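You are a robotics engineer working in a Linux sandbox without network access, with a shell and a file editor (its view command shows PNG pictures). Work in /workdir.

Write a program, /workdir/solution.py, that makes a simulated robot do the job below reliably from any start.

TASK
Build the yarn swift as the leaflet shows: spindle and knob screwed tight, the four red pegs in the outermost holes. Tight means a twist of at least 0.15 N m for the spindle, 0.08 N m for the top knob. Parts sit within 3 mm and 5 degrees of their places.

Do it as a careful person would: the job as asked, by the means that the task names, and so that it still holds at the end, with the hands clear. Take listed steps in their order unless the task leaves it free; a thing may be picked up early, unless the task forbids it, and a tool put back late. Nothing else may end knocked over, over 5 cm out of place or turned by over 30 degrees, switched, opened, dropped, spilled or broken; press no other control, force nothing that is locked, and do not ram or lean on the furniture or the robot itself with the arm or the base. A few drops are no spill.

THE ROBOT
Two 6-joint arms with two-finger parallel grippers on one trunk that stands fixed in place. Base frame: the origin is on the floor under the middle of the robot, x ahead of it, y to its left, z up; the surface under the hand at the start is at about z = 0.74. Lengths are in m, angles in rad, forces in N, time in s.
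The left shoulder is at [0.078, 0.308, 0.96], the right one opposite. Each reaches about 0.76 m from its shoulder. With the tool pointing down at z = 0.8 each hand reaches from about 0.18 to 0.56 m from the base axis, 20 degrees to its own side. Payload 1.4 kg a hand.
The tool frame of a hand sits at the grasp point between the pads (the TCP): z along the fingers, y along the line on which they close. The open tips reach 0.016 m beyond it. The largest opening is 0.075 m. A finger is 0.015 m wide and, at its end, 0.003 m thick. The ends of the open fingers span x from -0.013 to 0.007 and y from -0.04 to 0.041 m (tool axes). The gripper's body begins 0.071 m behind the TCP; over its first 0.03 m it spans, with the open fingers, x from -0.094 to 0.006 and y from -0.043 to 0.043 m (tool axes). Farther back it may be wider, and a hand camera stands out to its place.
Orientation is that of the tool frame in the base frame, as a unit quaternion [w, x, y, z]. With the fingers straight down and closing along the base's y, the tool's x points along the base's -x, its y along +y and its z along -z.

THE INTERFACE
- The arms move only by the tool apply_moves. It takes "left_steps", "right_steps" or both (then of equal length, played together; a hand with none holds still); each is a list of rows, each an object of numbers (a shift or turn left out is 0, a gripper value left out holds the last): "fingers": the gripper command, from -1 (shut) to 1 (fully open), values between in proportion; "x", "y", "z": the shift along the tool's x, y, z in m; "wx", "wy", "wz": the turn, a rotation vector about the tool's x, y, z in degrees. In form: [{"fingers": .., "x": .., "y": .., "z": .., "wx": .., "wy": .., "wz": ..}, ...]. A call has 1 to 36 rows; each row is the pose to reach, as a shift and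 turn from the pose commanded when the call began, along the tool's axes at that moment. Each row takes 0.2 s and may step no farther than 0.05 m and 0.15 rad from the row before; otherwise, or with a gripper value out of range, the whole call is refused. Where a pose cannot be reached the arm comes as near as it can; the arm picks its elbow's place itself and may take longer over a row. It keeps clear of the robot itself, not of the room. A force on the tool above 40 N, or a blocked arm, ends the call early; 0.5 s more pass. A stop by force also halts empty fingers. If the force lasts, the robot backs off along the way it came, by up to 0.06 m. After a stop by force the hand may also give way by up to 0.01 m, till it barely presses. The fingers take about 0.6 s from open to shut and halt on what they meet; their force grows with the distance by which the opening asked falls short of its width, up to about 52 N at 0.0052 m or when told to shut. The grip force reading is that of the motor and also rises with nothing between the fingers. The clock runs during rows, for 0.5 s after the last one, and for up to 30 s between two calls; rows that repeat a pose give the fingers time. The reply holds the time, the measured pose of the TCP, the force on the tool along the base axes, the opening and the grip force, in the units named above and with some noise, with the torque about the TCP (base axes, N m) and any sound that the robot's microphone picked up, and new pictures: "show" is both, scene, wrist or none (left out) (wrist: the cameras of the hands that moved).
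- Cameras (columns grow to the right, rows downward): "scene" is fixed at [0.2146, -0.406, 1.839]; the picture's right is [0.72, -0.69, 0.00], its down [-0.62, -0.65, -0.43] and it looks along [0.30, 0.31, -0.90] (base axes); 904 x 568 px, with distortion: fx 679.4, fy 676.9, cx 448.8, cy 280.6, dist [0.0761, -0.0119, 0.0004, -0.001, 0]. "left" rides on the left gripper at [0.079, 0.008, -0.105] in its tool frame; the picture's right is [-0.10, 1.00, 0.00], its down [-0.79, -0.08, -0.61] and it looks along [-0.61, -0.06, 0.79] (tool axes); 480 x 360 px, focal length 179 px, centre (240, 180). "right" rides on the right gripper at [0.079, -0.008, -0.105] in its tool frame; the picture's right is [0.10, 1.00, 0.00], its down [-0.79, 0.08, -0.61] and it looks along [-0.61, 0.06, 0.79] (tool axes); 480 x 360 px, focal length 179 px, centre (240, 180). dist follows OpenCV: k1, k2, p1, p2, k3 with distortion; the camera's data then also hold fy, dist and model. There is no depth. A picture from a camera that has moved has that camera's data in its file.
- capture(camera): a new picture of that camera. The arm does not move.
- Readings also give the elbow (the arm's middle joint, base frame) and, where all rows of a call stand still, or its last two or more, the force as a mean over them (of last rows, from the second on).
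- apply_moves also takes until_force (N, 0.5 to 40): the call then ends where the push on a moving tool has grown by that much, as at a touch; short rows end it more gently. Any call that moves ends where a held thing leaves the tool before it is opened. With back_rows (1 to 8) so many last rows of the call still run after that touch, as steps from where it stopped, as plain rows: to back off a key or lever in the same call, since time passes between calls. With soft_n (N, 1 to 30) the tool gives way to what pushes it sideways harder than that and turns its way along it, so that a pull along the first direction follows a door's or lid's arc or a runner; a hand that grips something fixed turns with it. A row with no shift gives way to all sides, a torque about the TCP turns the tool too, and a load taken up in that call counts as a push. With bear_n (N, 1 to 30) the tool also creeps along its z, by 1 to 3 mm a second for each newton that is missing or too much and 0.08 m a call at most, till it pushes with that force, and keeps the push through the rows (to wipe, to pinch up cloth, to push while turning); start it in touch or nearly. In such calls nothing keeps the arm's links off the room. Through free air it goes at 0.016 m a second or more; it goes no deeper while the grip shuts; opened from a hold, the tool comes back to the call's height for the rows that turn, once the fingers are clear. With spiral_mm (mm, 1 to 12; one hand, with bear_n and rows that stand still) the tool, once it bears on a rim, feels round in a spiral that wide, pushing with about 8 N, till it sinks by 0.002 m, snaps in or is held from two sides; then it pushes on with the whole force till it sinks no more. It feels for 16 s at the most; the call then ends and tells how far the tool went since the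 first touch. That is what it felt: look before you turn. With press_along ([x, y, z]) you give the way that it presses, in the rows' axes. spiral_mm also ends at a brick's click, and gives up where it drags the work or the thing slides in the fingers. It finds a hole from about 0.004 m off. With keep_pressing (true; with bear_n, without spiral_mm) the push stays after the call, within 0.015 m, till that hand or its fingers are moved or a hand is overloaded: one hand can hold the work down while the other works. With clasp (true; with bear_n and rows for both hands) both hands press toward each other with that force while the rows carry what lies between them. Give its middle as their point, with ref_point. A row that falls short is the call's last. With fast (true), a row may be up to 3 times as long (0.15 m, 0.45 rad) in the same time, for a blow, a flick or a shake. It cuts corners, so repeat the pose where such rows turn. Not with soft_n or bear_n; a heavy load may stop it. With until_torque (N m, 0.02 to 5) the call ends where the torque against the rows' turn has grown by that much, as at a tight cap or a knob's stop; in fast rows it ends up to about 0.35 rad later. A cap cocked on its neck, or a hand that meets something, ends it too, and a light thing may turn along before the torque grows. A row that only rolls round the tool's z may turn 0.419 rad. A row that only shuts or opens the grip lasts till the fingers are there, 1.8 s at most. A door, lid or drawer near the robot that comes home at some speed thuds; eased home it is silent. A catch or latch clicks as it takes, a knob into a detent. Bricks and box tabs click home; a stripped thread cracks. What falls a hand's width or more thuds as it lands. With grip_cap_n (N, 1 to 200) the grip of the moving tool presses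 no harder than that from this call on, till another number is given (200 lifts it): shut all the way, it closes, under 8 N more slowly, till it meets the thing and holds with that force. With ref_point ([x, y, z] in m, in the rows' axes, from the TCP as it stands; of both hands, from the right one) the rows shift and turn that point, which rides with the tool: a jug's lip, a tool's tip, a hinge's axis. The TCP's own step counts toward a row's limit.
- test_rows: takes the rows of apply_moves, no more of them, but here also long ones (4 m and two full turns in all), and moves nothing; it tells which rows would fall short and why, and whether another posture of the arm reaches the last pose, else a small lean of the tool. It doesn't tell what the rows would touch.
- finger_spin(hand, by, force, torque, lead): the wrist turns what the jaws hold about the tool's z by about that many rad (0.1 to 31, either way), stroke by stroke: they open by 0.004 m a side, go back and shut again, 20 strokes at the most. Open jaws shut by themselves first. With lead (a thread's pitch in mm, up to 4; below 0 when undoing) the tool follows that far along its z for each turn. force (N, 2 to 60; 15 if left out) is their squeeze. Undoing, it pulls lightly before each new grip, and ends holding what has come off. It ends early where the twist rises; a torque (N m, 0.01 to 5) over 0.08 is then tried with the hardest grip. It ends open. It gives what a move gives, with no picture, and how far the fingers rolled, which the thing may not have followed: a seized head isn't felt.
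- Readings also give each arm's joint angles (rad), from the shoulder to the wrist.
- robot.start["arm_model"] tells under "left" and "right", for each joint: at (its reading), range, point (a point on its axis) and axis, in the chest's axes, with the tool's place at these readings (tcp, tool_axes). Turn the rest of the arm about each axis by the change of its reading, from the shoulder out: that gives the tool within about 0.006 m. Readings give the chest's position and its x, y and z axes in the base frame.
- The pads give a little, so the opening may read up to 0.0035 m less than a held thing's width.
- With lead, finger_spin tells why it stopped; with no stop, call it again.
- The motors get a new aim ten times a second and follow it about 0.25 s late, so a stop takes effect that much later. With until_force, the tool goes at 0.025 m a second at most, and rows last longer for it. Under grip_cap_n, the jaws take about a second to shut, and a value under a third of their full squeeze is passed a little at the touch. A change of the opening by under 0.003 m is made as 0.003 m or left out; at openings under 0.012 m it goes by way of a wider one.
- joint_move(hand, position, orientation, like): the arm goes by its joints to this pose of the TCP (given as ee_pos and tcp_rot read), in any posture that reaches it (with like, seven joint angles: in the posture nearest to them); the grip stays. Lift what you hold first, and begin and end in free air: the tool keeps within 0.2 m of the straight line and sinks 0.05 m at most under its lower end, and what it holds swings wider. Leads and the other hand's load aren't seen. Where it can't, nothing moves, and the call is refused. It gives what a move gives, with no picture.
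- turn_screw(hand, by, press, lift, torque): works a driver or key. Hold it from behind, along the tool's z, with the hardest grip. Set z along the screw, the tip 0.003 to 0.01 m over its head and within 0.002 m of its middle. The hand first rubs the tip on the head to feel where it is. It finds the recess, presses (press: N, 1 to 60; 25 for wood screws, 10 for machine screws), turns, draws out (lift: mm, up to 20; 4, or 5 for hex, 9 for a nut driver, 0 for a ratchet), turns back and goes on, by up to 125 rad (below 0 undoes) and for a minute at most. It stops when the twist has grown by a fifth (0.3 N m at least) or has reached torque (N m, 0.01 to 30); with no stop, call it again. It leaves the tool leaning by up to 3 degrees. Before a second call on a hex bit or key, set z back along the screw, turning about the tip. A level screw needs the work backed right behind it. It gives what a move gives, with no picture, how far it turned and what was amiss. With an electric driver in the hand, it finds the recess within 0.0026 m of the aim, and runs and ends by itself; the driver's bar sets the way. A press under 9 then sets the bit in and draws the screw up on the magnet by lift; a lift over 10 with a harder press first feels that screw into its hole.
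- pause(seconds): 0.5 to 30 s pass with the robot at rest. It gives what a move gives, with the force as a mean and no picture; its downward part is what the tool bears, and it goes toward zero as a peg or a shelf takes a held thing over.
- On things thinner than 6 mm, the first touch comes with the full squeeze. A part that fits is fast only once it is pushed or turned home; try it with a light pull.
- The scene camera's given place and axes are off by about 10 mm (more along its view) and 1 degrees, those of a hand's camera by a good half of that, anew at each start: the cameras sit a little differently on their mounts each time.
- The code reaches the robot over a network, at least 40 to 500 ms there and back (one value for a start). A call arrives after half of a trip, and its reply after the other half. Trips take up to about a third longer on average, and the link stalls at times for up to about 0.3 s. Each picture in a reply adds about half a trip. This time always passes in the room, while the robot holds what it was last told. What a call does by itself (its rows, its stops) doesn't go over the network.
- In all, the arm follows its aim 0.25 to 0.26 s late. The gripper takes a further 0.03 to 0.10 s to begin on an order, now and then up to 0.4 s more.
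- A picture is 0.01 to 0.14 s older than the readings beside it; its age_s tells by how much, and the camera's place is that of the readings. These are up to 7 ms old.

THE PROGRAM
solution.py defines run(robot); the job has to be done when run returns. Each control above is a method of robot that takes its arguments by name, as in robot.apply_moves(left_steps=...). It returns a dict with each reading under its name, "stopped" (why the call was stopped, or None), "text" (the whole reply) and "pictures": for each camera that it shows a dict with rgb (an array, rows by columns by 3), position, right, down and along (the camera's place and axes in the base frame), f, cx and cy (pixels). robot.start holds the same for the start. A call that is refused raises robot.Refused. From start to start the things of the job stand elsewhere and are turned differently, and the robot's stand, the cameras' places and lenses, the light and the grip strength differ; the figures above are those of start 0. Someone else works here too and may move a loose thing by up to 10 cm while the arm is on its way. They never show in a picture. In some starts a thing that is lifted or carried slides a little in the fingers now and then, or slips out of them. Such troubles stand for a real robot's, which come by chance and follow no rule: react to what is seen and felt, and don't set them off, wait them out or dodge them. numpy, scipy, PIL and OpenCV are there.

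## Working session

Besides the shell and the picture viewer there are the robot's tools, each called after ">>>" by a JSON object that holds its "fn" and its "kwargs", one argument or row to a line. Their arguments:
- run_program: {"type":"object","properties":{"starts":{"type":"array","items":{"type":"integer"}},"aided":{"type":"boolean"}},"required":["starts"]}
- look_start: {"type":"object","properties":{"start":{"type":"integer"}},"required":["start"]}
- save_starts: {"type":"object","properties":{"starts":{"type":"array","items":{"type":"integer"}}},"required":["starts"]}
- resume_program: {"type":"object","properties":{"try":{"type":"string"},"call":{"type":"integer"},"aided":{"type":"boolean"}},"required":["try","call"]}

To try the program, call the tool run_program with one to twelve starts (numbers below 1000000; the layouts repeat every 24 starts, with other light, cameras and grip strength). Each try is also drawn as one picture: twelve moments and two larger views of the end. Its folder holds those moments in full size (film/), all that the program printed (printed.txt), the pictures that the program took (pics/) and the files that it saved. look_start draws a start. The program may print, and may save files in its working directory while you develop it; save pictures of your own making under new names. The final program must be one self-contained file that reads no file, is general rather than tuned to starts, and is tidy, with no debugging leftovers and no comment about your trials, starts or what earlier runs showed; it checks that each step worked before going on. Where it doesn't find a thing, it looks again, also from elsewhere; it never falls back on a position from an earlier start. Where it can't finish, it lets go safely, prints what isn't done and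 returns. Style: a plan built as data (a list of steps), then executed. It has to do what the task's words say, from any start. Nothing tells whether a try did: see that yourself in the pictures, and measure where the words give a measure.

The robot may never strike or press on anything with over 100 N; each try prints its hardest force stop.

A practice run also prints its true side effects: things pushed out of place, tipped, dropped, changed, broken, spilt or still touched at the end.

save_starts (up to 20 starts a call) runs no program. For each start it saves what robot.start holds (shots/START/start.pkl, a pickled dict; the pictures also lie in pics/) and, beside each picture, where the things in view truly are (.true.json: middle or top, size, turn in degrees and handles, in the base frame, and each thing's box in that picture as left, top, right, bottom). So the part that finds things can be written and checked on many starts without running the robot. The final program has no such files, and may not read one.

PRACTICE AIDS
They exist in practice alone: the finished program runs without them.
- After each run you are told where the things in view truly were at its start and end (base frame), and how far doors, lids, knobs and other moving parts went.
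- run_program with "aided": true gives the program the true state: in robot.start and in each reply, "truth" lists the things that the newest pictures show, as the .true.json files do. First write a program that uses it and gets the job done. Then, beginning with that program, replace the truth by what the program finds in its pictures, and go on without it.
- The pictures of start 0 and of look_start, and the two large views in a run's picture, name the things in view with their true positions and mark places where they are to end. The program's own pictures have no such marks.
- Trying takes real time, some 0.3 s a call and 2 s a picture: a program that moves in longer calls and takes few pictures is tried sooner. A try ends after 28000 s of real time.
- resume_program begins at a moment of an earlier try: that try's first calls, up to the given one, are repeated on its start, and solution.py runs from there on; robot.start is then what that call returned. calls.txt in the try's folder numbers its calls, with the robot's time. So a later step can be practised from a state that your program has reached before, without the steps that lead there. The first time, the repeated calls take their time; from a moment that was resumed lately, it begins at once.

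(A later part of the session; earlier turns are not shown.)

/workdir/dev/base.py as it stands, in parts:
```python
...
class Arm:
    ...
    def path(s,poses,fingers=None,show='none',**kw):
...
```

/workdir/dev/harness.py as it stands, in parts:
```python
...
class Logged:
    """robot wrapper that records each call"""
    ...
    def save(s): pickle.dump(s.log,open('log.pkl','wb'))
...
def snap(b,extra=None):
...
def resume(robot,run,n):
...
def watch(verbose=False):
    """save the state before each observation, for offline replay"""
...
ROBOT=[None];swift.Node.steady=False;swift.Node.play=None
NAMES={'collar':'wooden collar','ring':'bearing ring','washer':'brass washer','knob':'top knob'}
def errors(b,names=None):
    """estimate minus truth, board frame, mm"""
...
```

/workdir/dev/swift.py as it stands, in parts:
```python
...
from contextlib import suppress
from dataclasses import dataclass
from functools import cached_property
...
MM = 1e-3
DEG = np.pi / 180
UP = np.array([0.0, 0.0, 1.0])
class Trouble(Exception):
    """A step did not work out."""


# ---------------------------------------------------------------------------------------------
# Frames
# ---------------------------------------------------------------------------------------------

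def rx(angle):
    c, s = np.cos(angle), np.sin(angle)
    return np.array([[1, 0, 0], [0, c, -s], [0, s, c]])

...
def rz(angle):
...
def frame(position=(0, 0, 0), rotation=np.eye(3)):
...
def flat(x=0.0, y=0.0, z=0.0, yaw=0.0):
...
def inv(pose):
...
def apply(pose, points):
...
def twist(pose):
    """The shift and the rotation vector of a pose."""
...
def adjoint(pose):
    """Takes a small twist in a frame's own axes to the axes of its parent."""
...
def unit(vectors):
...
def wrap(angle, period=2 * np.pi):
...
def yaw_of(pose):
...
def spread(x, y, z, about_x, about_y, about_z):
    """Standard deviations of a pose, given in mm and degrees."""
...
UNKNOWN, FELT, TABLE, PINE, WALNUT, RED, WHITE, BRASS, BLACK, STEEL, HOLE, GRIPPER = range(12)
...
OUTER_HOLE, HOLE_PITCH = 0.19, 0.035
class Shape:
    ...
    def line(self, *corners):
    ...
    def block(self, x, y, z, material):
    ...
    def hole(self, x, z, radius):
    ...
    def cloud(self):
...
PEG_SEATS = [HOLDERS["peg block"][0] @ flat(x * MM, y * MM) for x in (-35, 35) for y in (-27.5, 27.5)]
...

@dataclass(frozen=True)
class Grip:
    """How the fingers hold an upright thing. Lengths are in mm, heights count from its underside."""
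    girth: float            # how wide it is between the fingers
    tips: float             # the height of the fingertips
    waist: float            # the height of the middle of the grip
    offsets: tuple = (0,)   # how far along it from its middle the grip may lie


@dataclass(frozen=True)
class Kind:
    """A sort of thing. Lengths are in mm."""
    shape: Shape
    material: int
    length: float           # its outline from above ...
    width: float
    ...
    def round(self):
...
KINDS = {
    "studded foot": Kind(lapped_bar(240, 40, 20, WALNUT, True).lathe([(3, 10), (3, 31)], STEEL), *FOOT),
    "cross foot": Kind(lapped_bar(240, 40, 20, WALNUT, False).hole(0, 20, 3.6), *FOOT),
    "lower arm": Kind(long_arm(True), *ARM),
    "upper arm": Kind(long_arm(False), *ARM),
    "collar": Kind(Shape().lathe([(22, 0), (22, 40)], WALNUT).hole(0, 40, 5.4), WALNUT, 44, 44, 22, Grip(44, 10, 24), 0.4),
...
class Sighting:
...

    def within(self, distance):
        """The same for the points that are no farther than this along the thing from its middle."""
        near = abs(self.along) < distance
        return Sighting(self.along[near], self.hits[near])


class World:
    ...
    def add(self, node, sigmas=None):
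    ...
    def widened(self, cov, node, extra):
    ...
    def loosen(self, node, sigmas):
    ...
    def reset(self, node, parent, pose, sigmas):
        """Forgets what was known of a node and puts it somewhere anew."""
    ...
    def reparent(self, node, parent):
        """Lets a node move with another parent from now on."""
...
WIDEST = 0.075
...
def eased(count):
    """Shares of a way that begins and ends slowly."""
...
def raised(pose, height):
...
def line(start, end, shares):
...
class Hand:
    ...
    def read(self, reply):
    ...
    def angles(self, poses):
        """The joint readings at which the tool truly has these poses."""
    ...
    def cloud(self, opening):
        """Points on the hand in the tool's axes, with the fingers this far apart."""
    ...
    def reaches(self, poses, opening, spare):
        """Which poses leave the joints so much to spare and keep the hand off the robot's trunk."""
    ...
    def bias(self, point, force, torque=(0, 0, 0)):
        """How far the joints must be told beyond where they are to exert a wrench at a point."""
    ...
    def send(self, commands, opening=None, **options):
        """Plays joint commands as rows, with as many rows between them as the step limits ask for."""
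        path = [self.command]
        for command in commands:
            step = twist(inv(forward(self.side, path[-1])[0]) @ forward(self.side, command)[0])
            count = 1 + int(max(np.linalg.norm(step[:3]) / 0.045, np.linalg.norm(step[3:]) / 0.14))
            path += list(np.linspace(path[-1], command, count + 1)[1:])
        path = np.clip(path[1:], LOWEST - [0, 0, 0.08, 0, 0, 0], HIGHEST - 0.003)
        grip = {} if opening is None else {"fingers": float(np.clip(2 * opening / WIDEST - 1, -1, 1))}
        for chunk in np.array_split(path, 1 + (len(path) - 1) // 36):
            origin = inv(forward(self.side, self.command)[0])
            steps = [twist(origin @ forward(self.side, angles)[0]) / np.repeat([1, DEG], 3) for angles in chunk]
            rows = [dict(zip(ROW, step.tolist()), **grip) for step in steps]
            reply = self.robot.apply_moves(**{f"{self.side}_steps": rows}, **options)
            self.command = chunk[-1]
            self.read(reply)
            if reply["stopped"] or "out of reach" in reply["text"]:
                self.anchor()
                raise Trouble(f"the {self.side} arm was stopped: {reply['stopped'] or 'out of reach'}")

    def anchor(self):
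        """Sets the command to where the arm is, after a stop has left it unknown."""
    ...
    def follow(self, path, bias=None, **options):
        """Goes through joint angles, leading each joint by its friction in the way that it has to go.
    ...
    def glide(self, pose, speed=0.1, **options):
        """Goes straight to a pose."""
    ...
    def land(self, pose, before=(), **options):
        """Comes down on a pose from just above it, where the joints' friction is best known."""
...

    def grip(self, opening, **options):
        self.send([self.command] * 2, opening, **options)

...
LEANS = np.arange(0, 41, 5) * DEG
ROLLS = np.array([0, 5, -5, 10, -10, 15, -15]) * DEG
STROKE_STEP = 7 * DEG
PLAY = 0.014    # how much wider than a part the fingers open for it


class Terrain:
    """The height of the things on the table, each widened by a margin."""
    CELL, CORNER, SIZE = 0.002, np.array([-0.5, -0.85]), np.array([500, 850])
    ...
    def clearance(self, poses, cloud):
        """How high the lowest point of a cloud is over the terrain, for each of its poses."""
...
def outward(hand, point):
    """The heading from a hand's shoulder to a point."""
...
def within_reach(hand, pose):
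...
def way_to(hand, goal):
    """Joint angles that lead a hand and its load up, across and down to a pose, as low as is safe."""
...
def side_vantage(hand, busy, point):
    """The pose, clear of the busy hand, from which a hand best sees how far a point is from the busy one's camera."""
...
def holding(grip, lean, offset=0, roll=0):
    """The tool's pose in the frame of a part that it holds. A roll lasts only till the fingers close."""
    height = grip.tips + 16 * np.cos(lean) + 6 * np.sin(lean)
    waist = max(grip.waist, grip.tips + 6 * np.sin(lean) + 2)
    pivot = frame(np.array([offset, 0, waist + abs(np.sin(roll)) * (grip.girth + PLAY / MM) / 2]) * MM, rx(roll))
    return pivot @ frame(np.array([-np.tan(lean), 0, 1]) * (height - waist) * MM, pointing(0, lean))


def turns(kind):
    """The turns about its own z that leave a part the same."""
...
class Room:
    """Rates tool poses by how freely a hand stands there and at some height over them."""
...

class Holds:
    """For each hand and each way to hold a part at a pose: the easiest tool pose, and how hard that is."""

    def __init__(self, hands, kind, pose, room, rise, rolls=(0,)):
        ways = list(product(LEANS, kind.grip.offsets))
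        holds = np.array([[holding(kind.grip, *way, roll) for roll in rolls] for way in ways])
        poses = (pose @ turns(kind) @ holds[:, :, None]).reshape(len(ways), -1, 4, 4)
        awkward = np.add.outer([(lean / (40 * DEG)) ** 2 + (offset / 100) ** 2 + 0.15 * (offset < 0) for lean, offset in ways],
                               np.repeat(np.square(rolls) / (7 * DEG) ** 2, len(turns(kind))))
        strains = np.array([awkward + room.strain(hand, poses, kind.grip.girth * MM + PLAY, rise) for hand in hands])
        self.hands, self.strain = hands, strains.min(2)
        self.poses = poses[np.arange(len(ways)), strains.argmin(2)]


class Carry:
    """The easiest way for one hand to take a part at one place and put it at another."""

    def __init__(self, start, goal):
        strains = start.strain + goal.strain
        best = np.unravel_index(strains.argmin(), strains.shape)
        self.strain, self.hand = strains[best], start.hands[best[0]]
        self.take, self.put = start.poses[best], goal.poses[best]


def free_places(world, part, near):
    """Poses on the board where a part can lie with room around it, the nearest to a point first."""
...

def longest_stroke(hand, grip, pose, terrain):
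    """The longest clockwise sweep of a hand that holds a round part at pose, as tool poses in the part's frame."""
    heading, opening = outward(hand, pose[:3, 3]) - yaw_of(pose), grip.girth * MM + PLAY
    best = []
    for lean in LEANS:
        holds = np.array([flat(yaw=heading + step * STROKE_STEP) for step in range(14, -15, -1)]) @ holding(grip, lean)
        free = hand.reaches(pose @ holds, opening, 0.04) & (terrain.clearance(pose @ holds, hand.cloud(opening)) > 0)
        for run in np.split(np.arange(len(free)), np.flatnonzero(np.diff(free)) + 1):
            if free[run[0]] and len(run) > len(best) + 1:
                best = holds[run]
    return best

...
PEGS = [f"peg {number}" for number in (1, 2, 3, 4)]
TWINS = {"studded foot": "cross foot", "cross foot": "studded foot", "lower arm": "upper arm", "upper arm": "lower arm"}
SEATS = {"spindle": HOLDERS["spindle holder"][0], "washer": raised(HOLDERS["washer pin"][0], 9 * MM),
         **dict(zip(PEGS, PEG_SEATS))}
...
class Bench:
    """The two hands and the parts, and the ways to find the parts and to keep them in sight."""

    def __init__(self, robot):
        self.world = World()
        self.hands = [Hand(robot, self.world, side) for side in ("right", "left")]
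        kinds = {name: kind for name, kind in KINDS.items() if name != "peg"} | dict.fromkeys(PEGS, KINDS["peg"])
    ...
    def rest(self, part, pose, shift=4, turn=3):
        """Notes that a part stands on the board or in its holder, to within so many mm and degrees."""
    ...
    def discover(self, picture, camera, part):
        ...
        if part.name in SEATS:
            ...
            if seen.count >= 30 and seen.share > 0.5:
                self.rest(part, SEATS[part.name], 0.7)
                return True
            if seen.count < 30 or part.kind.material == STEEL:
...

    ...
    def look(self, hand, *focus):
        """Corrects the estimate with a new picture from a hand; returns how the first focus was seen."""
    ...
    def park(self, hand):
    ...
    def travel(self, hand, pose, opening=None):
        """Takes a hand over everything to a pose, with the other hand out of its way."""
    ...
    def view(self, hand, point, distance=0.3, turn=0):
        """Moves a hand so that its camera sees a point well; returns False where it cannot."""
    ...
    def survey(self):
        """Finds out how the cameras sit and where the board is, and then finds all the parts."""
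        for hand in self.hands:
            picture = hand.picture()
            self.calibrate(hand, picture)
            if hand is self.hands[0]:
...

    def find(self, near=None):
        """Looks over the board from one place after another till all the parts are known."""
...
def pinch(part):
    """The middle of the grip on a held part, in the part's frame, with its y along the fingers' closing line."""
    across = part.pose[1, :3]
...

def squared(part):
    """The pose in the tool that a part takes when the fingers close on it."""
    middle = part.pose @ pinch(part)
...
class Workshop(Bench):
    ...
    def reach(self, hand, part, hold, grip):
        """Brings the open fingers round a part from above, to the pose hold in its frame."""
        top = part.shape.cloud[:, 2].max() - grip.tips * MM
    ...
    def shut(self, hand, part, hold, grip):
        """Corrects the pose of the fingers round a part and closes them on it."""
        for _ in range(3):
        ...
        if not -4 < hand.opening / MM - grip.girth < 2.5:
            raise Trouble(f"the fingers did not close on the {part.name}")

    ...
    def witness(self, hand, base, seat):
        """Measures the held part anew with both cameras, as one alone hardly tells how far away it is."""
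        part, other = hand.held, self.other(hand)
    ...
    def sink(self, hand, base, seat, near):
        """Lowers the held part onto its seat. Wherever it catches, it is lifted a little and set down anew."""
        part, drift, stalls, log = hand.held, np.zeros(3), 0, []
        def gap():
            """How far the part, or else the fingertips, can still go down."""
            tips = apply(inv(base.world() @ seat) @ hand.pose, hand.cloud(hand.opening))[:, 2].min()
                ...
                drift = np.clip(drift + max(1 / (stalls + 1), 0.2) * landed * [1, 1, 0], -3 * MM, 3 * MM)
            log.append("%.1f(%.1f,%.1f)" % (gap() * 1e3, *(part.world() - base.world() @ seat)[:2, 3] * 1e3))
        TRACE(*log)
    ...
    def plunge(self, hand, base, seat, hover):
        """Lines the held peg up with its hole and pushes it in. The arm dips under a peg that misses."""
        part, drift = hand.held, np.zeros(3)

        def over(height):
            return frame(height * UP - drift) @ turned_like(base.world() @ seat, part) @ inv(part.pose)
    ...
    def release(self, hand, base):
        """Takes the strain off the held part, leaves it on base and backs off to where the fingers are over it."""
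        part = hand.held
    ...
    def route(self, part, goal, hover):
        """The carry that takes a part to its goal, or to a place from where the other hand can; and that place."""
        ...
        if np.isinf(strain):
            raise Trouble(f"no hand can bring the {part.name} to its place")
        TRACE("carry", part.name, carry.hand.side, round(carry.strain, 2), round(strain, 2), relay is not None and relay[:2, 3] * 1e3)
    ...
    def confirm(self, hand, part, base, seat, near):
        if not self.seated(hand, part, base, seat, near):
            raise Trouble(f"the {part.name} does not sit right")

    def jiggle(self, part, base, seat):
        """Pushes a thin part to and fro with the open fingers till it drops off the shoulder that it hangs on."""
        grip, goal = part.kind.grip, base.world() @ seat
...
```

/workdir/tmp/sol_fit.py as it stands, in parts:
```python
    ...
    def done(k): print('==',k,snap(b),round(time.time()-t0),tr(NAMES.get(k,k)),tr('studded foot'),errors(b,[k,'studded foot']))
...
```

View /workdir/tmp/w.png

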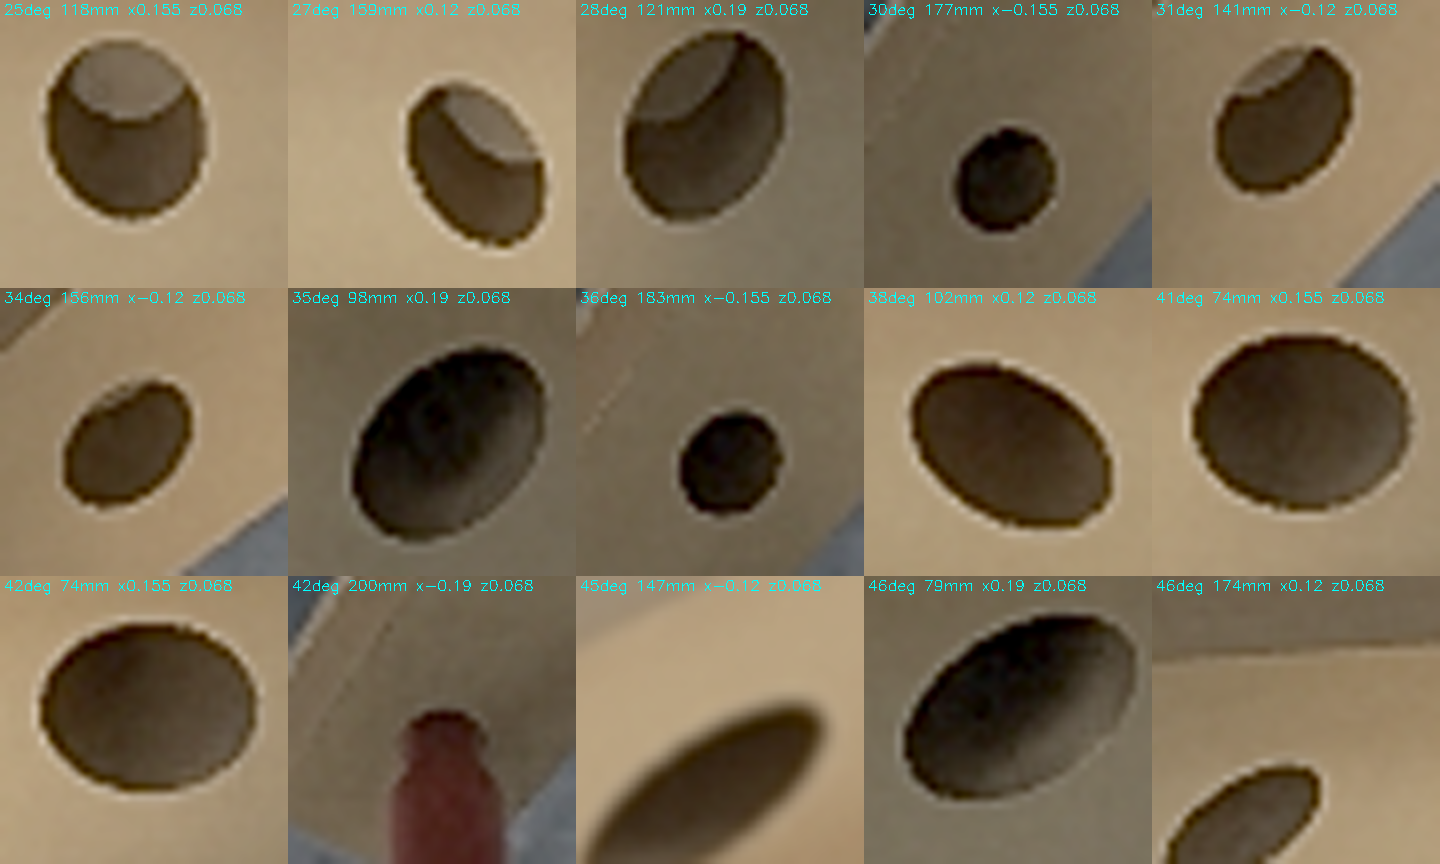

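View /workdir/tmp/leaf.png

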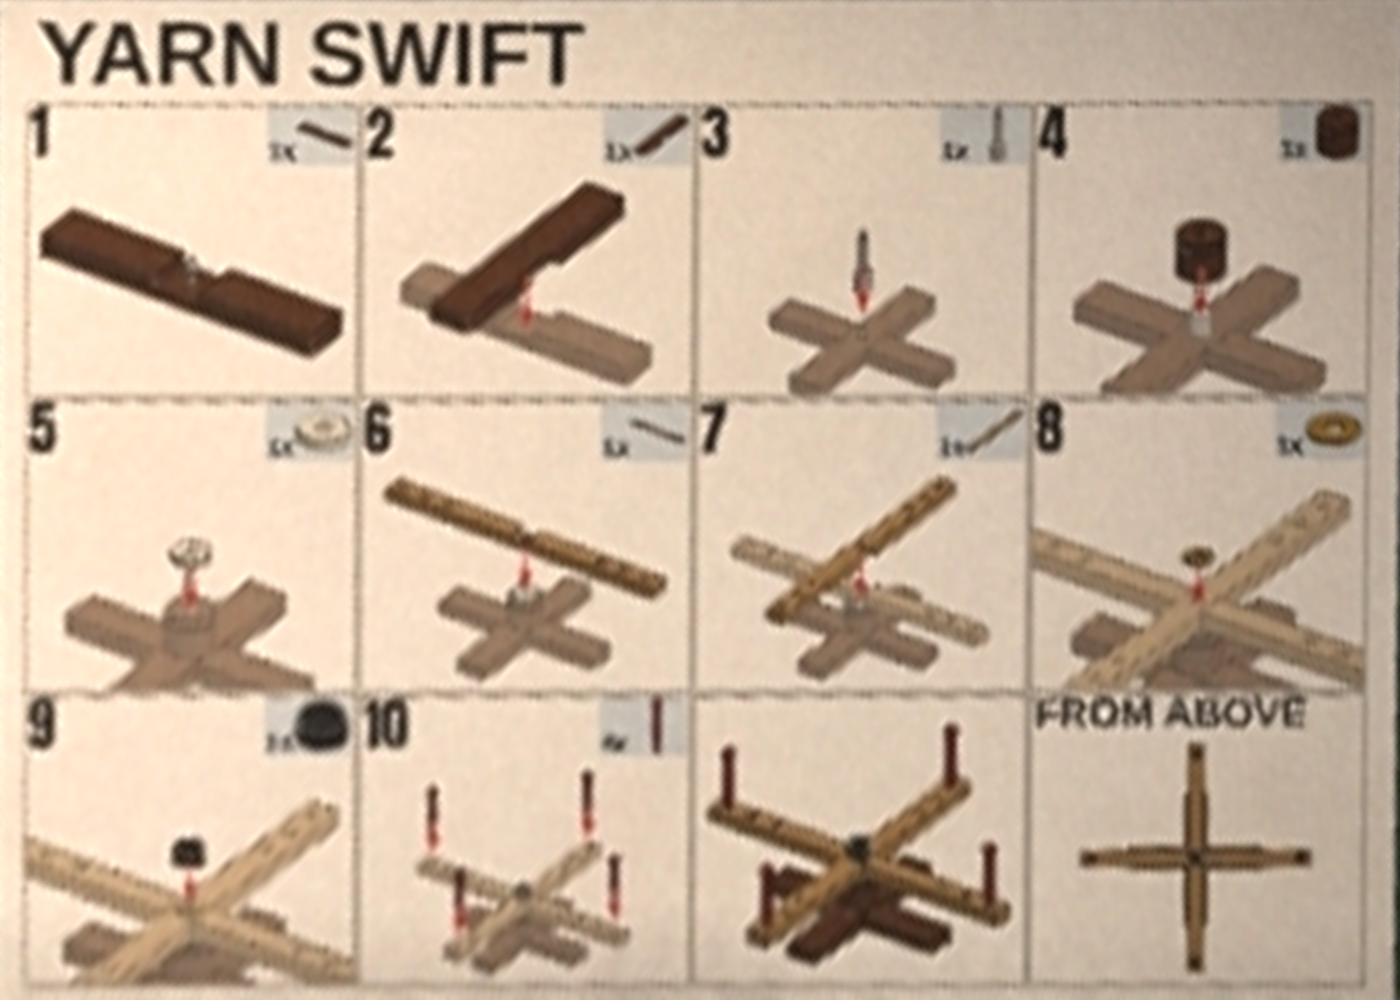

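```bash
cd /workdir && cp -r src tmp/src_v1 && cat > src/g_skills.py <<'E'

# ---------------------------------------------------------------------------------------------
# Handling
# ---------------------------------------------------------------------------------------------

DESCENT, PECK = (-2, -5, -8, -10), (2, 3.5, 3.5, 2, 0, -2, -4, -6)    # heights in mm over where a part has got to


@dataclass(frozen=True)
class Joint:
    """Where a part belongs."""
    part: Node
    base: Node
    seat: np.ndarray        # its pose in the base's frame
    hover: float            # the height over the seat at which it is lined up
    near: float = 1.5 * MM  # the height over the seat under which it counts as on

    def goal(self):
        """The seat, turned about its z as near to the part's present heading as the part's shape allows."""
        return turned_like(self.base.world() @ self.seat, self.part)

    def misfit(self):
        return twist(inv(self.goal()) @ self.part.world())

    def aside(self):
        """How far the part is beside its seat, in the board's axes."""
        return (self.part.world() - self.goal())[:3, 3] * [1, 1, 0]

    def over(self, height, shift=0):
        """The tool's pose that holds the part at some height over the seat."""
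        return frame(height * UP + shift) @ self.goal() @ inv(self.part.pose)


def turned_like(goal, part):
    turn = yaw_of(inv(goal) @ part.world())
    return goal @ flat(yaw=turn if part.kind.round else turn - wrap(turn, np.pi))


def pinch(part):
    """The middle of the grip on a held part, in the part's frame, with its y along the fingers' closing line."""
    across = part.pose[1, :3]
    heading = np.arctan2(-across[0], across[1])
    if part.kind.round:
        return flat(z=part.kind.grip.waist * MM, yaw=heading)
    return flat(inv(part.pose)[0, 3], 0, part.kind.grip.waist * MM, heading - wrap(heading, np.pi))


def squared(part):
    """The pose in the tool that a part takes when the fingers close on it."""
    middle = part.pose @ pinch(part)
    turn = cv2.Rodrigues(np.cross(middle[:3, 1], (0, 1, 0)))[0]
    return frame(middle[:3, 3] * [1, 0, 1], turn @ middle[:3, :3]) @ inv(pinch(part))


class Handling(Bench):
    """Takes parts, carries them and sets them down."""

    def sight(self, hand, part, *others):
        """Looks at a part and at what it goes with, which have to be about where they are expected."""
        self.look(hand, *others, part)
        for node in (part, *others):
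            if node.kind and self.sightings[node].missing(node.kind):
                raise Lost(node)

    def reach(self, hand, part, hold, grip):
        """Brings the open fingers round a part from above, to the pose hold in its frame."""
        top = part.shape.cloud[:, 2].max() - grip.tips * MM
        self.travel(hand, raised(part.world() @ hold, top + 0.05), grip.opening)
        self.sight(hand, part)
        hand.glide(within_reach(hand, raised(part.world() @ hold, top + 0.008)), 0.06, show="wrist")
        self.sight(hand, part)
        hand.glide(part.world() @ hold, 0.06, show="wrist")
        self.sight(hand, part)

    def shut(self, hand, part, hold, grip):
        """Corrects the pose of the fingers round a part and closes them on it."""
        for _ in range(3):
            miss = (hand.pose - part.world() @ hold)[:3, 3]
            if np.hypot(*miss[:2]) < 2 * MM and abs(miss[2]) < np.clip(grip.tips, 1.2, 2.2) * MM:
                break
            hand.land(part.world() @ hold)
        hand.grip(0)
        if not grip.fits(hand.opening):
            raise Trouble(f"the fingers did not close on the {part.name}")

    def take(self, hand, part, pose):
        """Grips a part, which centres it between the fingers, and lifts it a little."""
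        world, hold = self.world, inv(part.world()) @ pose
        self.reach(hand, part, hold, part.kind.grip)
        self.shut(hand, part, hold, part.kind.grip)
        world.reparent(part, hand.tool)
        part.pose = squared(part)
        axes = adjoint(pinch(part))
        hand.held, part.stray = part, axes @ np.diag(spread(1.2, 0, 5, 0, 8, 0) ** 2) @ axes.T
        world.cov = world.widened(world.cov, part, axes @ np.diag(spread(0.4, 0.7, 0.7, 1, 1, 1) ** 2) @ axes.T)
        hand.glide(raised(hand.pose, 0.025), 0.06, show="wrist")
        self.sight(hand, part)
        part.steady = part.kind.round

    def witness(self, hand, joint):
        """Measures the held part anew with both cameras, as one alone hardly tells how far away it is."""
        part, other = joint.part, self.other(hand)
        pose = side_vantage(other, hand, part.world()[:3, 3])
        if pose is None:
            return
        if np.linalg.norm((pose - other.pose)[:3, 3]) > 0.05:
            other.follow(way_to(other, pose), opening=WIDEST, show="wrist")
        self.world.cov, part.steady = self.world.widened(self.world.cov, part, part.stray / 4), False
        self.look(other, joint.base, part)
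        self.sight(hand, part, joint.base)
        part.steady = part.kind.round
        TRACE("witness", joint.misfit())

    def poise(self, hand, joint, height):
        """Brings the held part to rest at some height over its seat."""
        for _ in range(4):
            hand.glide(joint.over(height), 0.06, show="wrist")
            self.sight(hand, joint.part, joint.base)
            if np.linalg.norm(joint.aside()) < 2 * MM and np.linalg.norm(joint.misfit()[3:]) < DEG:
                break

    def sink(self, hand, joint):
        """Lowers the held part onto its seat. Wherever it catches, it is lifted a little and set down anew."""
        drift, stalls = np.zeros(3), 0

        def gap():
            """How far the part, or else the fingertips, can still go down."""
            return min(joint.misfit()[2], apply(inv(joint.goal()) @ hand.pose, hand.cloud(hand.opening))[:, 2].min() - MM)

        self.poise(hand, joint, joint.hover)
        for _ in range(100):
            if gap() < joint.near:
                return
            if stalls > 30:
                break
            height = joint.misfit()[2]
            heights = np.maximum(height + np.array(PECK if stalls else DESCENT) * MM, -6 * MM)
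            probe = rz(2.4 * stalls)[0] * 0.4 * MM * np.sqrt(np.clip(stalls - 2, 0, 14))
            hand.follow(hand.angles(np.array([joint.over(z, probe - drift) for z in heights])), 0)
            stalls = 0 if abs(joint.misfit()[2] - height) > 2.5 * MM else stalls + 1
            if stalls % 12 == 7:
                self.witness(hand, joint)
            elif stalls % 3 == 1 or gap() < joint.near:
                self.sight(hand, joint.part, joint.base)
            if stalls:
                drift = np.clip(drift + max(1 / (stalls + 1), 0.2) * (joint.aside() - probe), -3 * MM, 3 * MM)
            TRACE("%.1f(%.1f,%.1f)" % (gap() * 1e3, *joint.aside()[:2] * 1e3))
        raise Trouble(f"the {joint.part.name} does not go home")

    def plunge(self, hand, joint):
        """Lines the held peg up with its hole and pushes it in.

        The arm dips under the peg either way, but the peg gets deep under its seat only if it is in the hole.
        """
        for attempt in range(18):
            if attempt % 3 == 0:
                self.witness(hand, joint)
                self.poise(hand, joint, joint.hover + 3 * MM)
            for _ in range(6):
                hand.land(joint.over(joint.hover))
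                TRACE("(%.1f,%.1f,%.1f)" % tuple(joint.misfit()[:3] * 1e3))
                if np.linalg.norm(joint.aside()) < 0.6 * MM:
                    break
            height, depth = joint.misfit()[2], -4 * MM
            for _ in range(4):
                hand.follow(hand.angles(np.array([joint.over(z) for z in np.arange(depth, height, 2.5 * MM)[::-1]])), 0)
                height, before = joint.misfit()[2], height
                TRACE("plunge %.1f %.1fN" % (height * 1e3, hand.wrench[2]))
                if height < -6.5 * MM:
                    hand.glide(joint.over(0), 0.03)
                    return
                if before - height < 2 * MM:
                    break
                depth = height - 8 * MM
            hand.glide(joint.over(joint.hover + 5 * MM), 0.06, show="wrist")
            self.world.loosen(self.parts["lower arm"], spread(0.3, 0.3, 0, 0.1, 0.1, 1))
            self.sight(hand, joint.part, joint.base)
        raise Trouble(f"the {joint.part.name} does not go home")

    def release(self, hand, base):
        """Takes the strain off the held part, leaves it on base and backs off to where the fingers are over it."""
        part = hand.held
        hand.relax()
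        self.world.reparent(part, base)
        hand.held = None
        self.withdraw(hand, part, part.kind.grip)

    def withdraw(self, hand, part, grip):
        hand.grip(grip.opening)
        top = part.shape.cloud[:, 2].max() - grip.tips * MM
        hand.glide(within_reach(hand, raised(hand.pose, top + 0.015)), 0.06, show="wrist")

    def seated(self, hand, joint):
        """Checks that a part is on its seat; if so, it is taken to be there from now on."""
        part, base, world = joint.part, joint.base, self.world
        goal, tilt = inv(base.world()) @ joint.goal(), 4 if part.kind.material == BRASS else 1
        world.reset(part, base, raised(goal, joint.near / 2), spread(0.6, 0.6, 2.5, tilt, tilt, 2))
        part.stray = np.diag(spread(2, 2, 4, 1, 1, 3) ** 2)
        self.sight(hand, part, base)
        miss = joint.misfit()
        TRACE("left", miss, self.sightings[part].count, round(self.sightings[part].share, 2))
        if np.hypot(*miss[:2]) > 2.5 * MM or miss[2] > joint.near + 0.7 * MM:
            return False
        height = miss[2] if joint.near > 3 * MM else 0
        world.reset(part, base, goal @ flat(z=height, yaw=miss[5]), spread(0.3, 0.3, 0.1 + 100 * abs(height), 0.1, 0.1, 1))
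        part.stray = np.diag(spread(0, 0, 0, 0, 0, 8) ** 2) if part.name == "lower arm" else None
        part.play = None if part.kind.round else spread(0.05, 0.05, 0, 0.02, 0.02, 0.4)
        return True

    def place(self, hand, put, joint):
        """Carries the held part to its seat, where the tool has the pose put, and leaves it there."""
        part, base = joint.part, joint.base
        self.travel(hand, raised(put, joint.hover + 0.012))
        self.sight(hand, part, base)
        (self.plunge if part.name in PEGS and base.kind else self.sink)(hand, joint)
        self.release(hand, base)
        if not self.seated(hand, joint):
            raise Trouble(f"the {part.name} does not sit right")

    def bring(self, joint):
        """Takes a part to its seat, by way of a free place on the board if it needs another grip."""
        part = joint.part
        for _ in range(4):
            carry, stop = route(self.hands, part, joint.base.world() @ joint.seat, joint.hover)
            TRACE("carry", carry.hand.side, round(carry.strain, 2), stop is not None and stop[:2, 3] * 1e3)
            if carry.hand.held is not part:
                self.take(carry.hand, part, carry.take)
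            if stop is None:
                self.place(carry.hand, carry.put, joint)
                return
            self.place(carry.hand, carry.put, Joint(part, self.world.board, stop, 0.008))
            self.rest(part, part.world(), 1, 1)
        raise Trouble(f"no hand can bring the {part.name} to its place")

    def recover(self, trouble):
        """Gets the hands clear after some trouble, and finds again what has been lost."""
        lost = [trouble.part] if isinstance(trouble, Lost) else []
        for hand in self.hands:
            if hand.held and (hand.held in lost or not hand.held.kind.grip.fits(hand.opening)):
                lost.append(hand.held)
                self.world.reparent(hand.held, self.world.board)
                hand.held = None
            if not hand.held:
                hand.grip(min(hand.opening + PLAY, WIDEST))
            if hand.pose[2, 3] < 0.17:
                hand.glide(within_reach(hand, raised(hand.pose, 0.06)), 0.06)
        for part in lost:
            part.known = False
        self.find(lost[0].world()[:2, 3] if lost else None)
E
cat > src/h_steps.py <<'E'


# ---------------------------------------------------------------------------------------------
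# The steps
# ---------------------------------------------------------------------------------------------

PITCH, THREAD = 1 * MM, 6 * MM


class Workshop(Handling):
    """The kinds of step that the plan is made of. Each may be begun again after some trouble."""

    def __init__(self, robot):
        super().__init__(robot)
        self.joints, self.turned = {}, dict.fromkeys(self.parts, 0.0)

    def fit(self, part, base, seat, hover, near=1.5 * MM):
        """Puts a part on its seat."""
        joint = Joint(self.parts[part], self.parts[base], seat, hover, near)
        self.bring(joint)
        self.joints[part] = joint

    def mount(self, part, base, height, hover):
        """Puts an arm on the spindle, lengthwise on the board, where it has most room."""
        self.fit(part, base, flat(z=height, yaw=np.pi / 2 - yaw_of(self.parts[base].world())), hover)

    def peg(self, part):
        """Puts a peg into the free outermost hole that is farthest from the peg block."""
        taken = [(joint.base.name, joint.seat[0, 3]) for joint in self.joints.values()]
        holes = [hole for hole in product(ARMS, (OUTER_HOLE, -OUTER_HOLE)) if hole not in taken]
        arm, x = max(holes, key=lambda hole: np.linalg.norm(self.parts[hole[0]].world() @ flat(hole[1])[:, 3] - PEG_SEATS[0][:, 3]))
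        self.fit(part, arm, flat(x, 0, 4 * MM), 0.0165)

    def jiggle(self, part):
        """Pushes a thin part to and fro with the open fingers till it drops off the shoulder that it hangs on."""
        joint = replace(self.joints[part], near=1.2 * MM)
        grip = joint.part.kind.grip
        hand, holds = longest_stroke(self.hands, grip, joint.goal(), Terrain(self.world, 0.003, [joint.base]))
        for share in (0.5, 0.15, 0.85) * 3:
            hold = joint.goal() @ holds[int(share * len(holds))]
            self.travel(hand, within_reach(hand, raised(hold, 0.025)), grip.opening)
            if self.seated(hand, joint):
                return
            hand.land(hold)
            sweep = (PLAY / 2 + 4 * MM) * np.sin(np.linspace(0, 4 * np.pi, 33)[1:])
            hand.follow(hand.angles(np.array([hold @ flat(y=y) for y in sweep])), 0)
        raise Trouble(f"the {part} does not drop home")

    def screw(self, part, grip, torque, press):
        """Turns a part clockwise, stroke by stroke, till its resistance has grown by torque.

        Near the end of the thread it goes in small steps and presses down, so that the feet do not turn along.
        """
        joint, world = replace(self.joints[part], near=2.5 * MM), self.world
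        node, base = joint.part, joint.base
        hand, holds = longest_stroke(self.hands, grip, node.world(), Terrain(world, 0.003, [node]))
        at = middle = len(holds) // 2
        self.reach(hand, node, holds[middle], grip)
        readings, tight = [], False
        for stroke in range(30):
            hand.land(node.world() @ holds[0], node.world() @ holds[at:0:-2], fast=True)
            self.shut(hand, node, holds[0], grip)
            axis, at = node.world(), 0
            while at < len(holds) - 1 and not tight:
                free = int((THREAD / PITCH * 2 * np.pi - 60 * DEG - self.turned[part]) / STROKE_STEP)
                steps = holds[at + 1:at + 1 + max(free, 1)]
                at += len(steps)
                self.turned[part] += len(steps) * STROKE_STEP
                hand.follow(hand.angles(axis @ steps), hand.bias(axis[:3, 3], -(4 if free > 0 else press) * UP))
                readings.append(hand.wrench[5])
                rises = np.array(readings[-3:]) - min(np.median(readings), 0.1)
                tight = rises[-1] > torque or rises.min() > 0.8 * torque
                TRACE("%.0f:%.2f" % (self.turned[part] / DEG, hand.wrench[5]))
            node.pose = node.pose @ flat(z=max(THREAD - PITCH * self.turned[part] / (2 * np.pi), 0) - joint.misfit()[2])
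            hand.relax()
            hand.grip(grip.opening)
            if tight or stroke % 4 == 3:
                world.loosen(base, spread(1, 1, 0, 0, 0, 6))
                world.loosen(node, spread(0, 0, 1, 0, 0, 0))
                self.sight(hand, node, base)
            if tight:
                back = holds[np.linspace(at, middle, 1 + abs(at - middle)).astype(int)]
                hand.follow(hand.angles(raised(axis @ back, 5 * MM)))
                self.withdraw(hand, node, grip)
                if self.seated(hand, joint):
                    return
                break
        raise Trouble(f"the {part} does not get tight")

    def slide(self, leftmost):
        """Slides the swift toward where the left hand reaches all its holes, with the arms square to the board."""
        x, y, _ = apply(self.world.trunk.world(), (0.41, 0.12, 0))
        self.steer(lambda: flat(np.clip(x, -0.05, 0.015), np.clip(y, -0.05, leftmost), 0, np.pi / 2))

    def align(self):
        """Turns the arms in line with the feet."""
        self.steer(self.parts["studded foot"].world)

    def steer(self, site):
        """Moves the swift by one of its arms till the lower arm lies over the pose that site gives."""
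        world, base, arms = self.world, self.parts["studded foot"], [self.parts[name] for name in ARMS]
        for _ in range(5):
            goal = turned_like(raised(site(), arms[0].pose[2, 3]), arms[0])
            miss = twist(inv(goal) @ arms[0].world())
            TRACE("steer", miss)
            if np.hypot(*miss[:2]) < 0.018 and abs(miss[5]) < 2 * DEG:
                return
            here, there = Room(world), Room(world, [base])
            carry, arm = min(((Carry(Holds(self.hands, arm.kind, arm.world(), here, 0.03),
                                     Holds(self.hands, arm.kind, goal @ inv(arms[0].world()) @ arm.world(), there, 0.03)), arm)
                              for arm in arms), key=lambda way: way[0].strain)
            if np.isinf(carry.strain):
                break
            hand, hold, grip = carry.hand, inv(arm.world()) @ carry.take, arm.kind.grip
            self.reach(hand, arm, hold, grip)
            self.shut(hand, arm, hold, grip)
            grasp = inv(arms[0].world()) @ arm.world() @ hold
            for _ in range(3):
                moved = hand.pose @ inv(grasp)
                way, turn = (goal - moved)[:3, 3] * [1, 1, 0], yaw_of(inv(moved) @ goal)
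                TRACE("drag", way * 1e3, round(turn / DEG, 1))
                if np.linalg.norm(way) > 0.012:
                    pull = hand.bias(hand.pose[:3, 3], 3 * unit(way))
                elif abs(turn) > 0.7 * DEG:
                    pull, goal = 0, frame(-way) @ goal
                else:
                    break
                count = 4 + int(max(np.linalg.norm(way) / 0.008, abs(turn) / 0.04))
                hand.follow(hand.angles(line(moved, goal, eased(count)) @ grasp), pull)
            hand.relax()
            moved = hand.pose @ inv(grasp)
            base.pose = flat(*moved[:2, 3], yaw=yaw_of(base.pose))
            arms[0].pose = arms[0].pose @ flat(yaw=yaw_of(inv(arms[0].world()) @ moved))
            world.loosen(base, spread(3, 3, 0, 0, 0, 5))
            world.loosen(arms[0], spread(0, 0, 0, 0, 0, 5))
            self.withdraw(hand, arm, grip)
            self.sight(hand, arm, base)
        raise Trouble("the arms cannot be brought in line")

    def inspect(self):
        """Looks the finished swift over from both sides."""
        for hand in self.hands:
            if self.view(hand, self.parts["knob"].world()[:3, 3], 0.33):
                for name in PEGS:
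                    self.sight(hand, self.parts[name])

    def leave(self):
        """Sets down what a hand still holds, and takes both hands clear."""
        for hand in self.hands:
            with suppress(Trouble):
                self.park(hand)


def step(text, action, **arguments):
    return text, action, arguments


PLAN = [
    step("find the parts", Workshop.survey),
    step("lay the cross foot into the studded foot", Workshop.fit,
         part="cross foot", base="studded foot", seat=flat(yaw=np.pi / 2), hover=0.025),
    step("set the spindle on the stud", Workshop.fit,
         part="spindle", base="studded foot", seat=flat(z=0.02), hover=0.015, near=7.5 * MM),
    step("screw the spindle tight", Workshop.screw, part="spindle", grip=Grip(20, 4, 11), torque=0.23, press=14),
    step("put the collar on", Workshop.fit, part="collar", base="studded foot", seat=flat(z=0.02), hover=0.084),
    step("put the bearing ring on", Workshop.fit, part="ring", base="studded foot", seat=flat(z=0.06), hover=0.044),
    step("put the lower arm on", Workshop.mount, part="lower arm", base="studded foot", height=0.068, hover=0.036),
    step("lay the upper arm into the lower one", Workshop.fit,
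         part="upper arm", base="lower arm", seat=flat(yaw=np.pi / 2), hover=0.036),
    step("slide the swift to where its arms can swing", Workshop.slide, leftmost=0.035),
    step("put the washer on", Workshop.fit, part="washer", base="studded foot", seat=flat(z=0.086), hover=0.018, near=6 * MM),
    step("see that the washer lies flat", Workshop.jiggle, part="washer"),
    step("set the knob on the spindle", Workshop.fit,
         part="knob", base="studded foot", seat=flat(z=0.09), hover=0.014, near=7.5 * MM),
    step("screw the knob tight", Workshop.screw, part="knob", grip=Grip(30, 2.5, 8), torque=0.14, press=10),
    step("slide the swift to where all its holes are in reach", Workshop.slide, leftmost=0.12),
    *[step(f"put {name} into an outermost hole", Workshop.peg, part=name) for name in PEGS],
    step("turn the arms in line with the feet", Workshop.align),
    step("look the swift over", Workshop.inspect),
]
ATTEMPTS = 6


def carry_out(shop, text, action, arguments):
    """Does one step, again and again if need be; tells whether it is done."""
    trouble = None
    for _ in range(ATTEMPTS):
        try:
            if trouble:
                shop.recover(trouble)
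            action(shop, **arguments)
            return True
        except Trouble as error:
            trouble = error
            print(f"{text}: {trouble}")
    return False


def run(robot):
    shop = Workshop(robot)
    remaining = list(PLAN)
    while remaining and carry_out(shop, *remaining[0]):
        remaining.pop(0)
    shop.leave()
    print("Not done: " + "; ".join(text for text, _, _ in remaining) if remaining else "The yarn swift is built.")
E
python - <<'E'
def sub(p,*pairs):
    s=open(p).read()
    for a,b in zip(pairs[::2],pairs[1::2]):
        assert a in s,(p,a)
        s=s.replace(a,b)
    open(p,'w').write(s)
sub('src/a_geometry.py','from dataclasses import dataclass','from dataclasses import dataclass, replace',
'''    """A step did not work out."""
''','''    """A step did not work out."""


class Lost(Trouble):
    """A part is not where it was thought to be."""

    def __init__(self, part):
        super().__init__(f"the {part.name} is not where it was")
        self.part = part
''')
sub('src/b_shapes.py','''    offsets: tuple = (0,)   # how far along it from its middle the grip may lie
''','''    offsets: tuple = (0,)   # how far along it from its middle the grip may lie

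    @property
    def opening(self):
        return self.girth * MM + PLAY

    def fits(self, opening):
        return -4 < opening / MM - self.girth < 2.5
''','''

@dataclass(frozen=True)
class Grip:''','''PLAY = 0.014    # how much wider than a part the fingers open for it


@dataclass(frozen=True)
class Grip:''')
sub('src/c_vision.py','''    def within(self, distance):''','''    def missing(self, kind):
        """Whether so little of the thing shows that it cannot be there. Bright steel never shows well."""
        return self.count >= 20 and self.share < (0.25 if kind.material == STEEL else 0.4)

    def within(self, distance):''')
sub('src/d_hands.py','''            count = 1 + int(max(np.linalg.norm(step[:3]) / 0.045, np.linalg.norm(step[3:]) / 0.14))''',
'''            count = 1 + int(max(np.linalg.norm(step[:3]) / 0.045, np.linalg.norm(step[3:]) / (0.28 if options.get("fast") else 0.14)))''',
'''                self.anchor()
''','''                self.anchor()
                if self.held and "left the tool" in reply["text"]:
                    raise Lost(self.held)
''','''    def grip(self''','''    def relax(self):
        """Stops pressing on what the hand touches."""
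        self.follow([self.tool.angles], 0)

    def grip(self''')
s=open('src/e_planning.py').read()
s=s.replace('PLAY = 0.014    # how much wider than a part the fingers open for it\n','')
s=s[:s.index('class Holds:')]+'''class Holds:
    """For each hand and each way to hold a part at a pose: the easiest tool pose, and how hard that is."""

    def __init__(self, hands, kind, pose, room, rise, rolls=(0,), only=None):
        ways = list(product(LEANS, kind.grip.offsets))
        holds = np.array([[holding(kind.grip, *way, roll) for roll in rolls] for way in ways])
        awkward = np.add.outer([(lean / (40 * DEG)) ** 2 + (offset / 100) ** 2 + 0.15 * (offset < 0) for lean, offset in ways],
                               np.repeat(np.square(rolls) / (7 * DEG) ** 2, len(turns(kind))))
        if only is not None:
            holds, awkward = only[None, None], 0
        poses = (pose @ turns(kind) @ holds[:, :, None]).reshape(len(holds), -1, 4, 4)
        strains = np.array([awkward + room.strain(hand, poses, kind.grip.opening, rise) for hand in hands])
        self.hands, self.strain = hands, strains.min(2)
        self.poses = poses[np.arange(len(holds)), strains.argmin(2)]


'''+s[s.index('class Carry:'):s.index('def longest_stroke')]+'''def route(hands, part, goal, hover):
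    """The carry that takes a part to its goal, or else to a place where it can be gripped anew; and that place."""
    world, kind = hands[0].world, part.kind
    room, holders = Room(world, [part]), [hand for hand in hands if hand.held is part]
    first, hold = (holders, inv(part.pose)) if holders else (hands, None)
    start = Holds(first, kind, part.world(), room, 0.03, (0,) if kind.round else ROLLS, hold)
    if holders:
        start.strain[:] = 0
    end = Holds(hands, kind, goal, room, hover + 0.015)
    carry, stop = Carry(start, Holds(first, kind, goal, room, hover + 0.015, only=hold)), None
    strain = carry.strain
    for place in free_places(world, part, goal[:3, 3] * 0.6 + part.world()[:3, 3] * 0.4)[:14] if strain > 4 else ():
        there = Carry(start, Holds(first, kind, place, room, 0.03, only=hold))
        onward = Carry(Holds(hands, kind, place, room, 0.03), end)
        if there.strain + onward.strain < strain:
            carry, stop, strain = there, place, there.strain + onward.strain
    if np.isinf(strain):
        raise Trouble(f"no hand can bring the {part.name} to its place")
    return carry, stop


def longest_stroke(hands, grip, pose, terrain):
    """The hand that can turn a round part at pose the farthest, and its clockwise sweep in the part's frame."""
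    best = None, []
    for lean, hand in product(LEANS, hands):
        heading = outward(hand, pose[:3, 3]) - yaw_of(pose)
        holds = np.array([flat(yaw=heading + step * STROKE_STEP) for step in range(14, -15, -1)]) @ holding(grip, lean)
        free = hand.reaches(pose @ holds, grip.opening, 0.04) & (terrain.clearance(pose @ holds, hand.cloud(grip.opening)) > 0)
        for run in np.split(np.arange(len(free)), np.flatnonzero(np.diff(free)) + 1):
            if free[run[0]] and len(run) > len(best[1]) + 1:
                best = hand, holds[run]
    if best[0] is None:
        raise Trouble("no hand has room to turn")
    return best
'''
s=s.replace('(grip.girth + PLAY / MM) / 2','grip.opening / MM / 2')
open('src/e_planning.py','w').write(s)
sub('src/f_bench.py','TWINS = {','ARMS = ("lower arm", "upper arm")\nTWINS = {',
'''                self.rest(part, SEATS[part.name], 0.7)
''','''                world.reset(part, world.board, SEATS[part.name], spread(0.7, 0.7, 0.1, 1.5, 1.5, 0))
                part.stray = None
''','''        for hand in self.hands:
            picture = hand.picture()
            self.calibrate''','''        for hand in self.hands:
            picture = hand.picture()
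            self.calibrate''')
E
cat > build.sh <<'E'
#!/bin/bash
# dev/swift.py keeps the TRACE lines; dev/final.py is the program without them
cd /workdir; cat src/[a-z]_*.py > dev/swift.py
grep -v '^ *TRACE(' dev/swift.py > dev/final.py
cat >> dev/swift.py <<'F'


def TRACE(*values):
    print(" ", *[(v * (1e3 if len(v) == 6 else 1)).round(1).tolist() if isinstance(v, np.ndarray) else v for v in values], end=";")
F
E
cat >> dev/harness.py <<'E'
def truth_of(b,name):
    L=b.hands[0].robot.__dict__.get('seen',{}).get('skein peg' if name.startswith('peg') else NAMES.get(name,name),[])
    return [([round(c*1e3) for c in t['centre']],t['yaw'],t['tilt']) for t in L if not name.startswith('peg') or t['centre'][2]>.8 or t['tilt']>3]
def drive(robot,run=None,n=None,stop=None,first=None,verbose=False,fix=None,attempts=None):
    """runs the plan with snapshots and logs; all detail goes to trace.txt, a digest is printed"""
    import traceback,io
    out=sys.stdout;log=open('trace.txt','w',buffering=1);sys.stdout=log
    def say(*a): print(*a);print(*a,file=out)
    if run: robot,b,(k,trouble)=resume(robot,run,n)
    else: robot=Logged(robot);b=swift.Workshop(robot);k=0;trouble=None
    if first is not None: k=first
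    ROBOT[0]=robot;watch(verbose);t0=time.time();digest=[]
    if fix: fix(b)
    try:
        while k<len(swift.PLAN) and k!=stop:
            text,action,args=swift.PLAN[k];ok=False
            for attempt in range(attempts or swift.ATTEMPTS):
                print(f'\n== {k} {text} @{snap(b,(k,trouble))} t={time.time()-t0:.0f}')
                try:
                    if trouble: b.recover(b_trouble(b,trouble))
                    action(b,**args);ok=True;trouble=None;break
                except swift.Trouble as e:
                    trouble=(str(e),getattr(getattr(e,'part',None),'name',None))
                    where=[f.name for f in traceback.extract_tb(e.__traceback__)[1:]]
                    say(f'!! {k} @{robot.n} {e} in {">".join(where)}',truth_of(b,trouble[1] or args.get('part','studded foot')))
            name=args.get('part','lower arm')
            print('\n   truth',truth_of(b,name),'foot',truth_of(b,'studded foot'),errors(b,[name,'studded foot'] if k else None))
            digest.append(f'{k}@{robot.n}/{time.time()-t0:.0f}s')
            if not ok: say('GAVE UP at',text);break
            k+=1
        snap(b,(k,trouble))
        if k==len(swift.PLAN): b.leave();say('DONE')
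    except Exception: say(traceback.format_exc()[-1500:])
    finally: robot.save();say(*digest);sys.stdout=out
def b_trouble(b,t): return swift.Lost(b.parts[t[1]]) if t[1] else swift.Trouble(t[0])
E
./build.sh; python -c "
import sys;sys.path.insert(0,'dev');import swift,final"; cat > solution.py <<'E'
import sys; sys.path.insert(0,'/workdir/dev')
from harness import *
def run(robot): drive(robot,stop=3,verbose=True,attempts=3)
E
```

```text
(no output)
```

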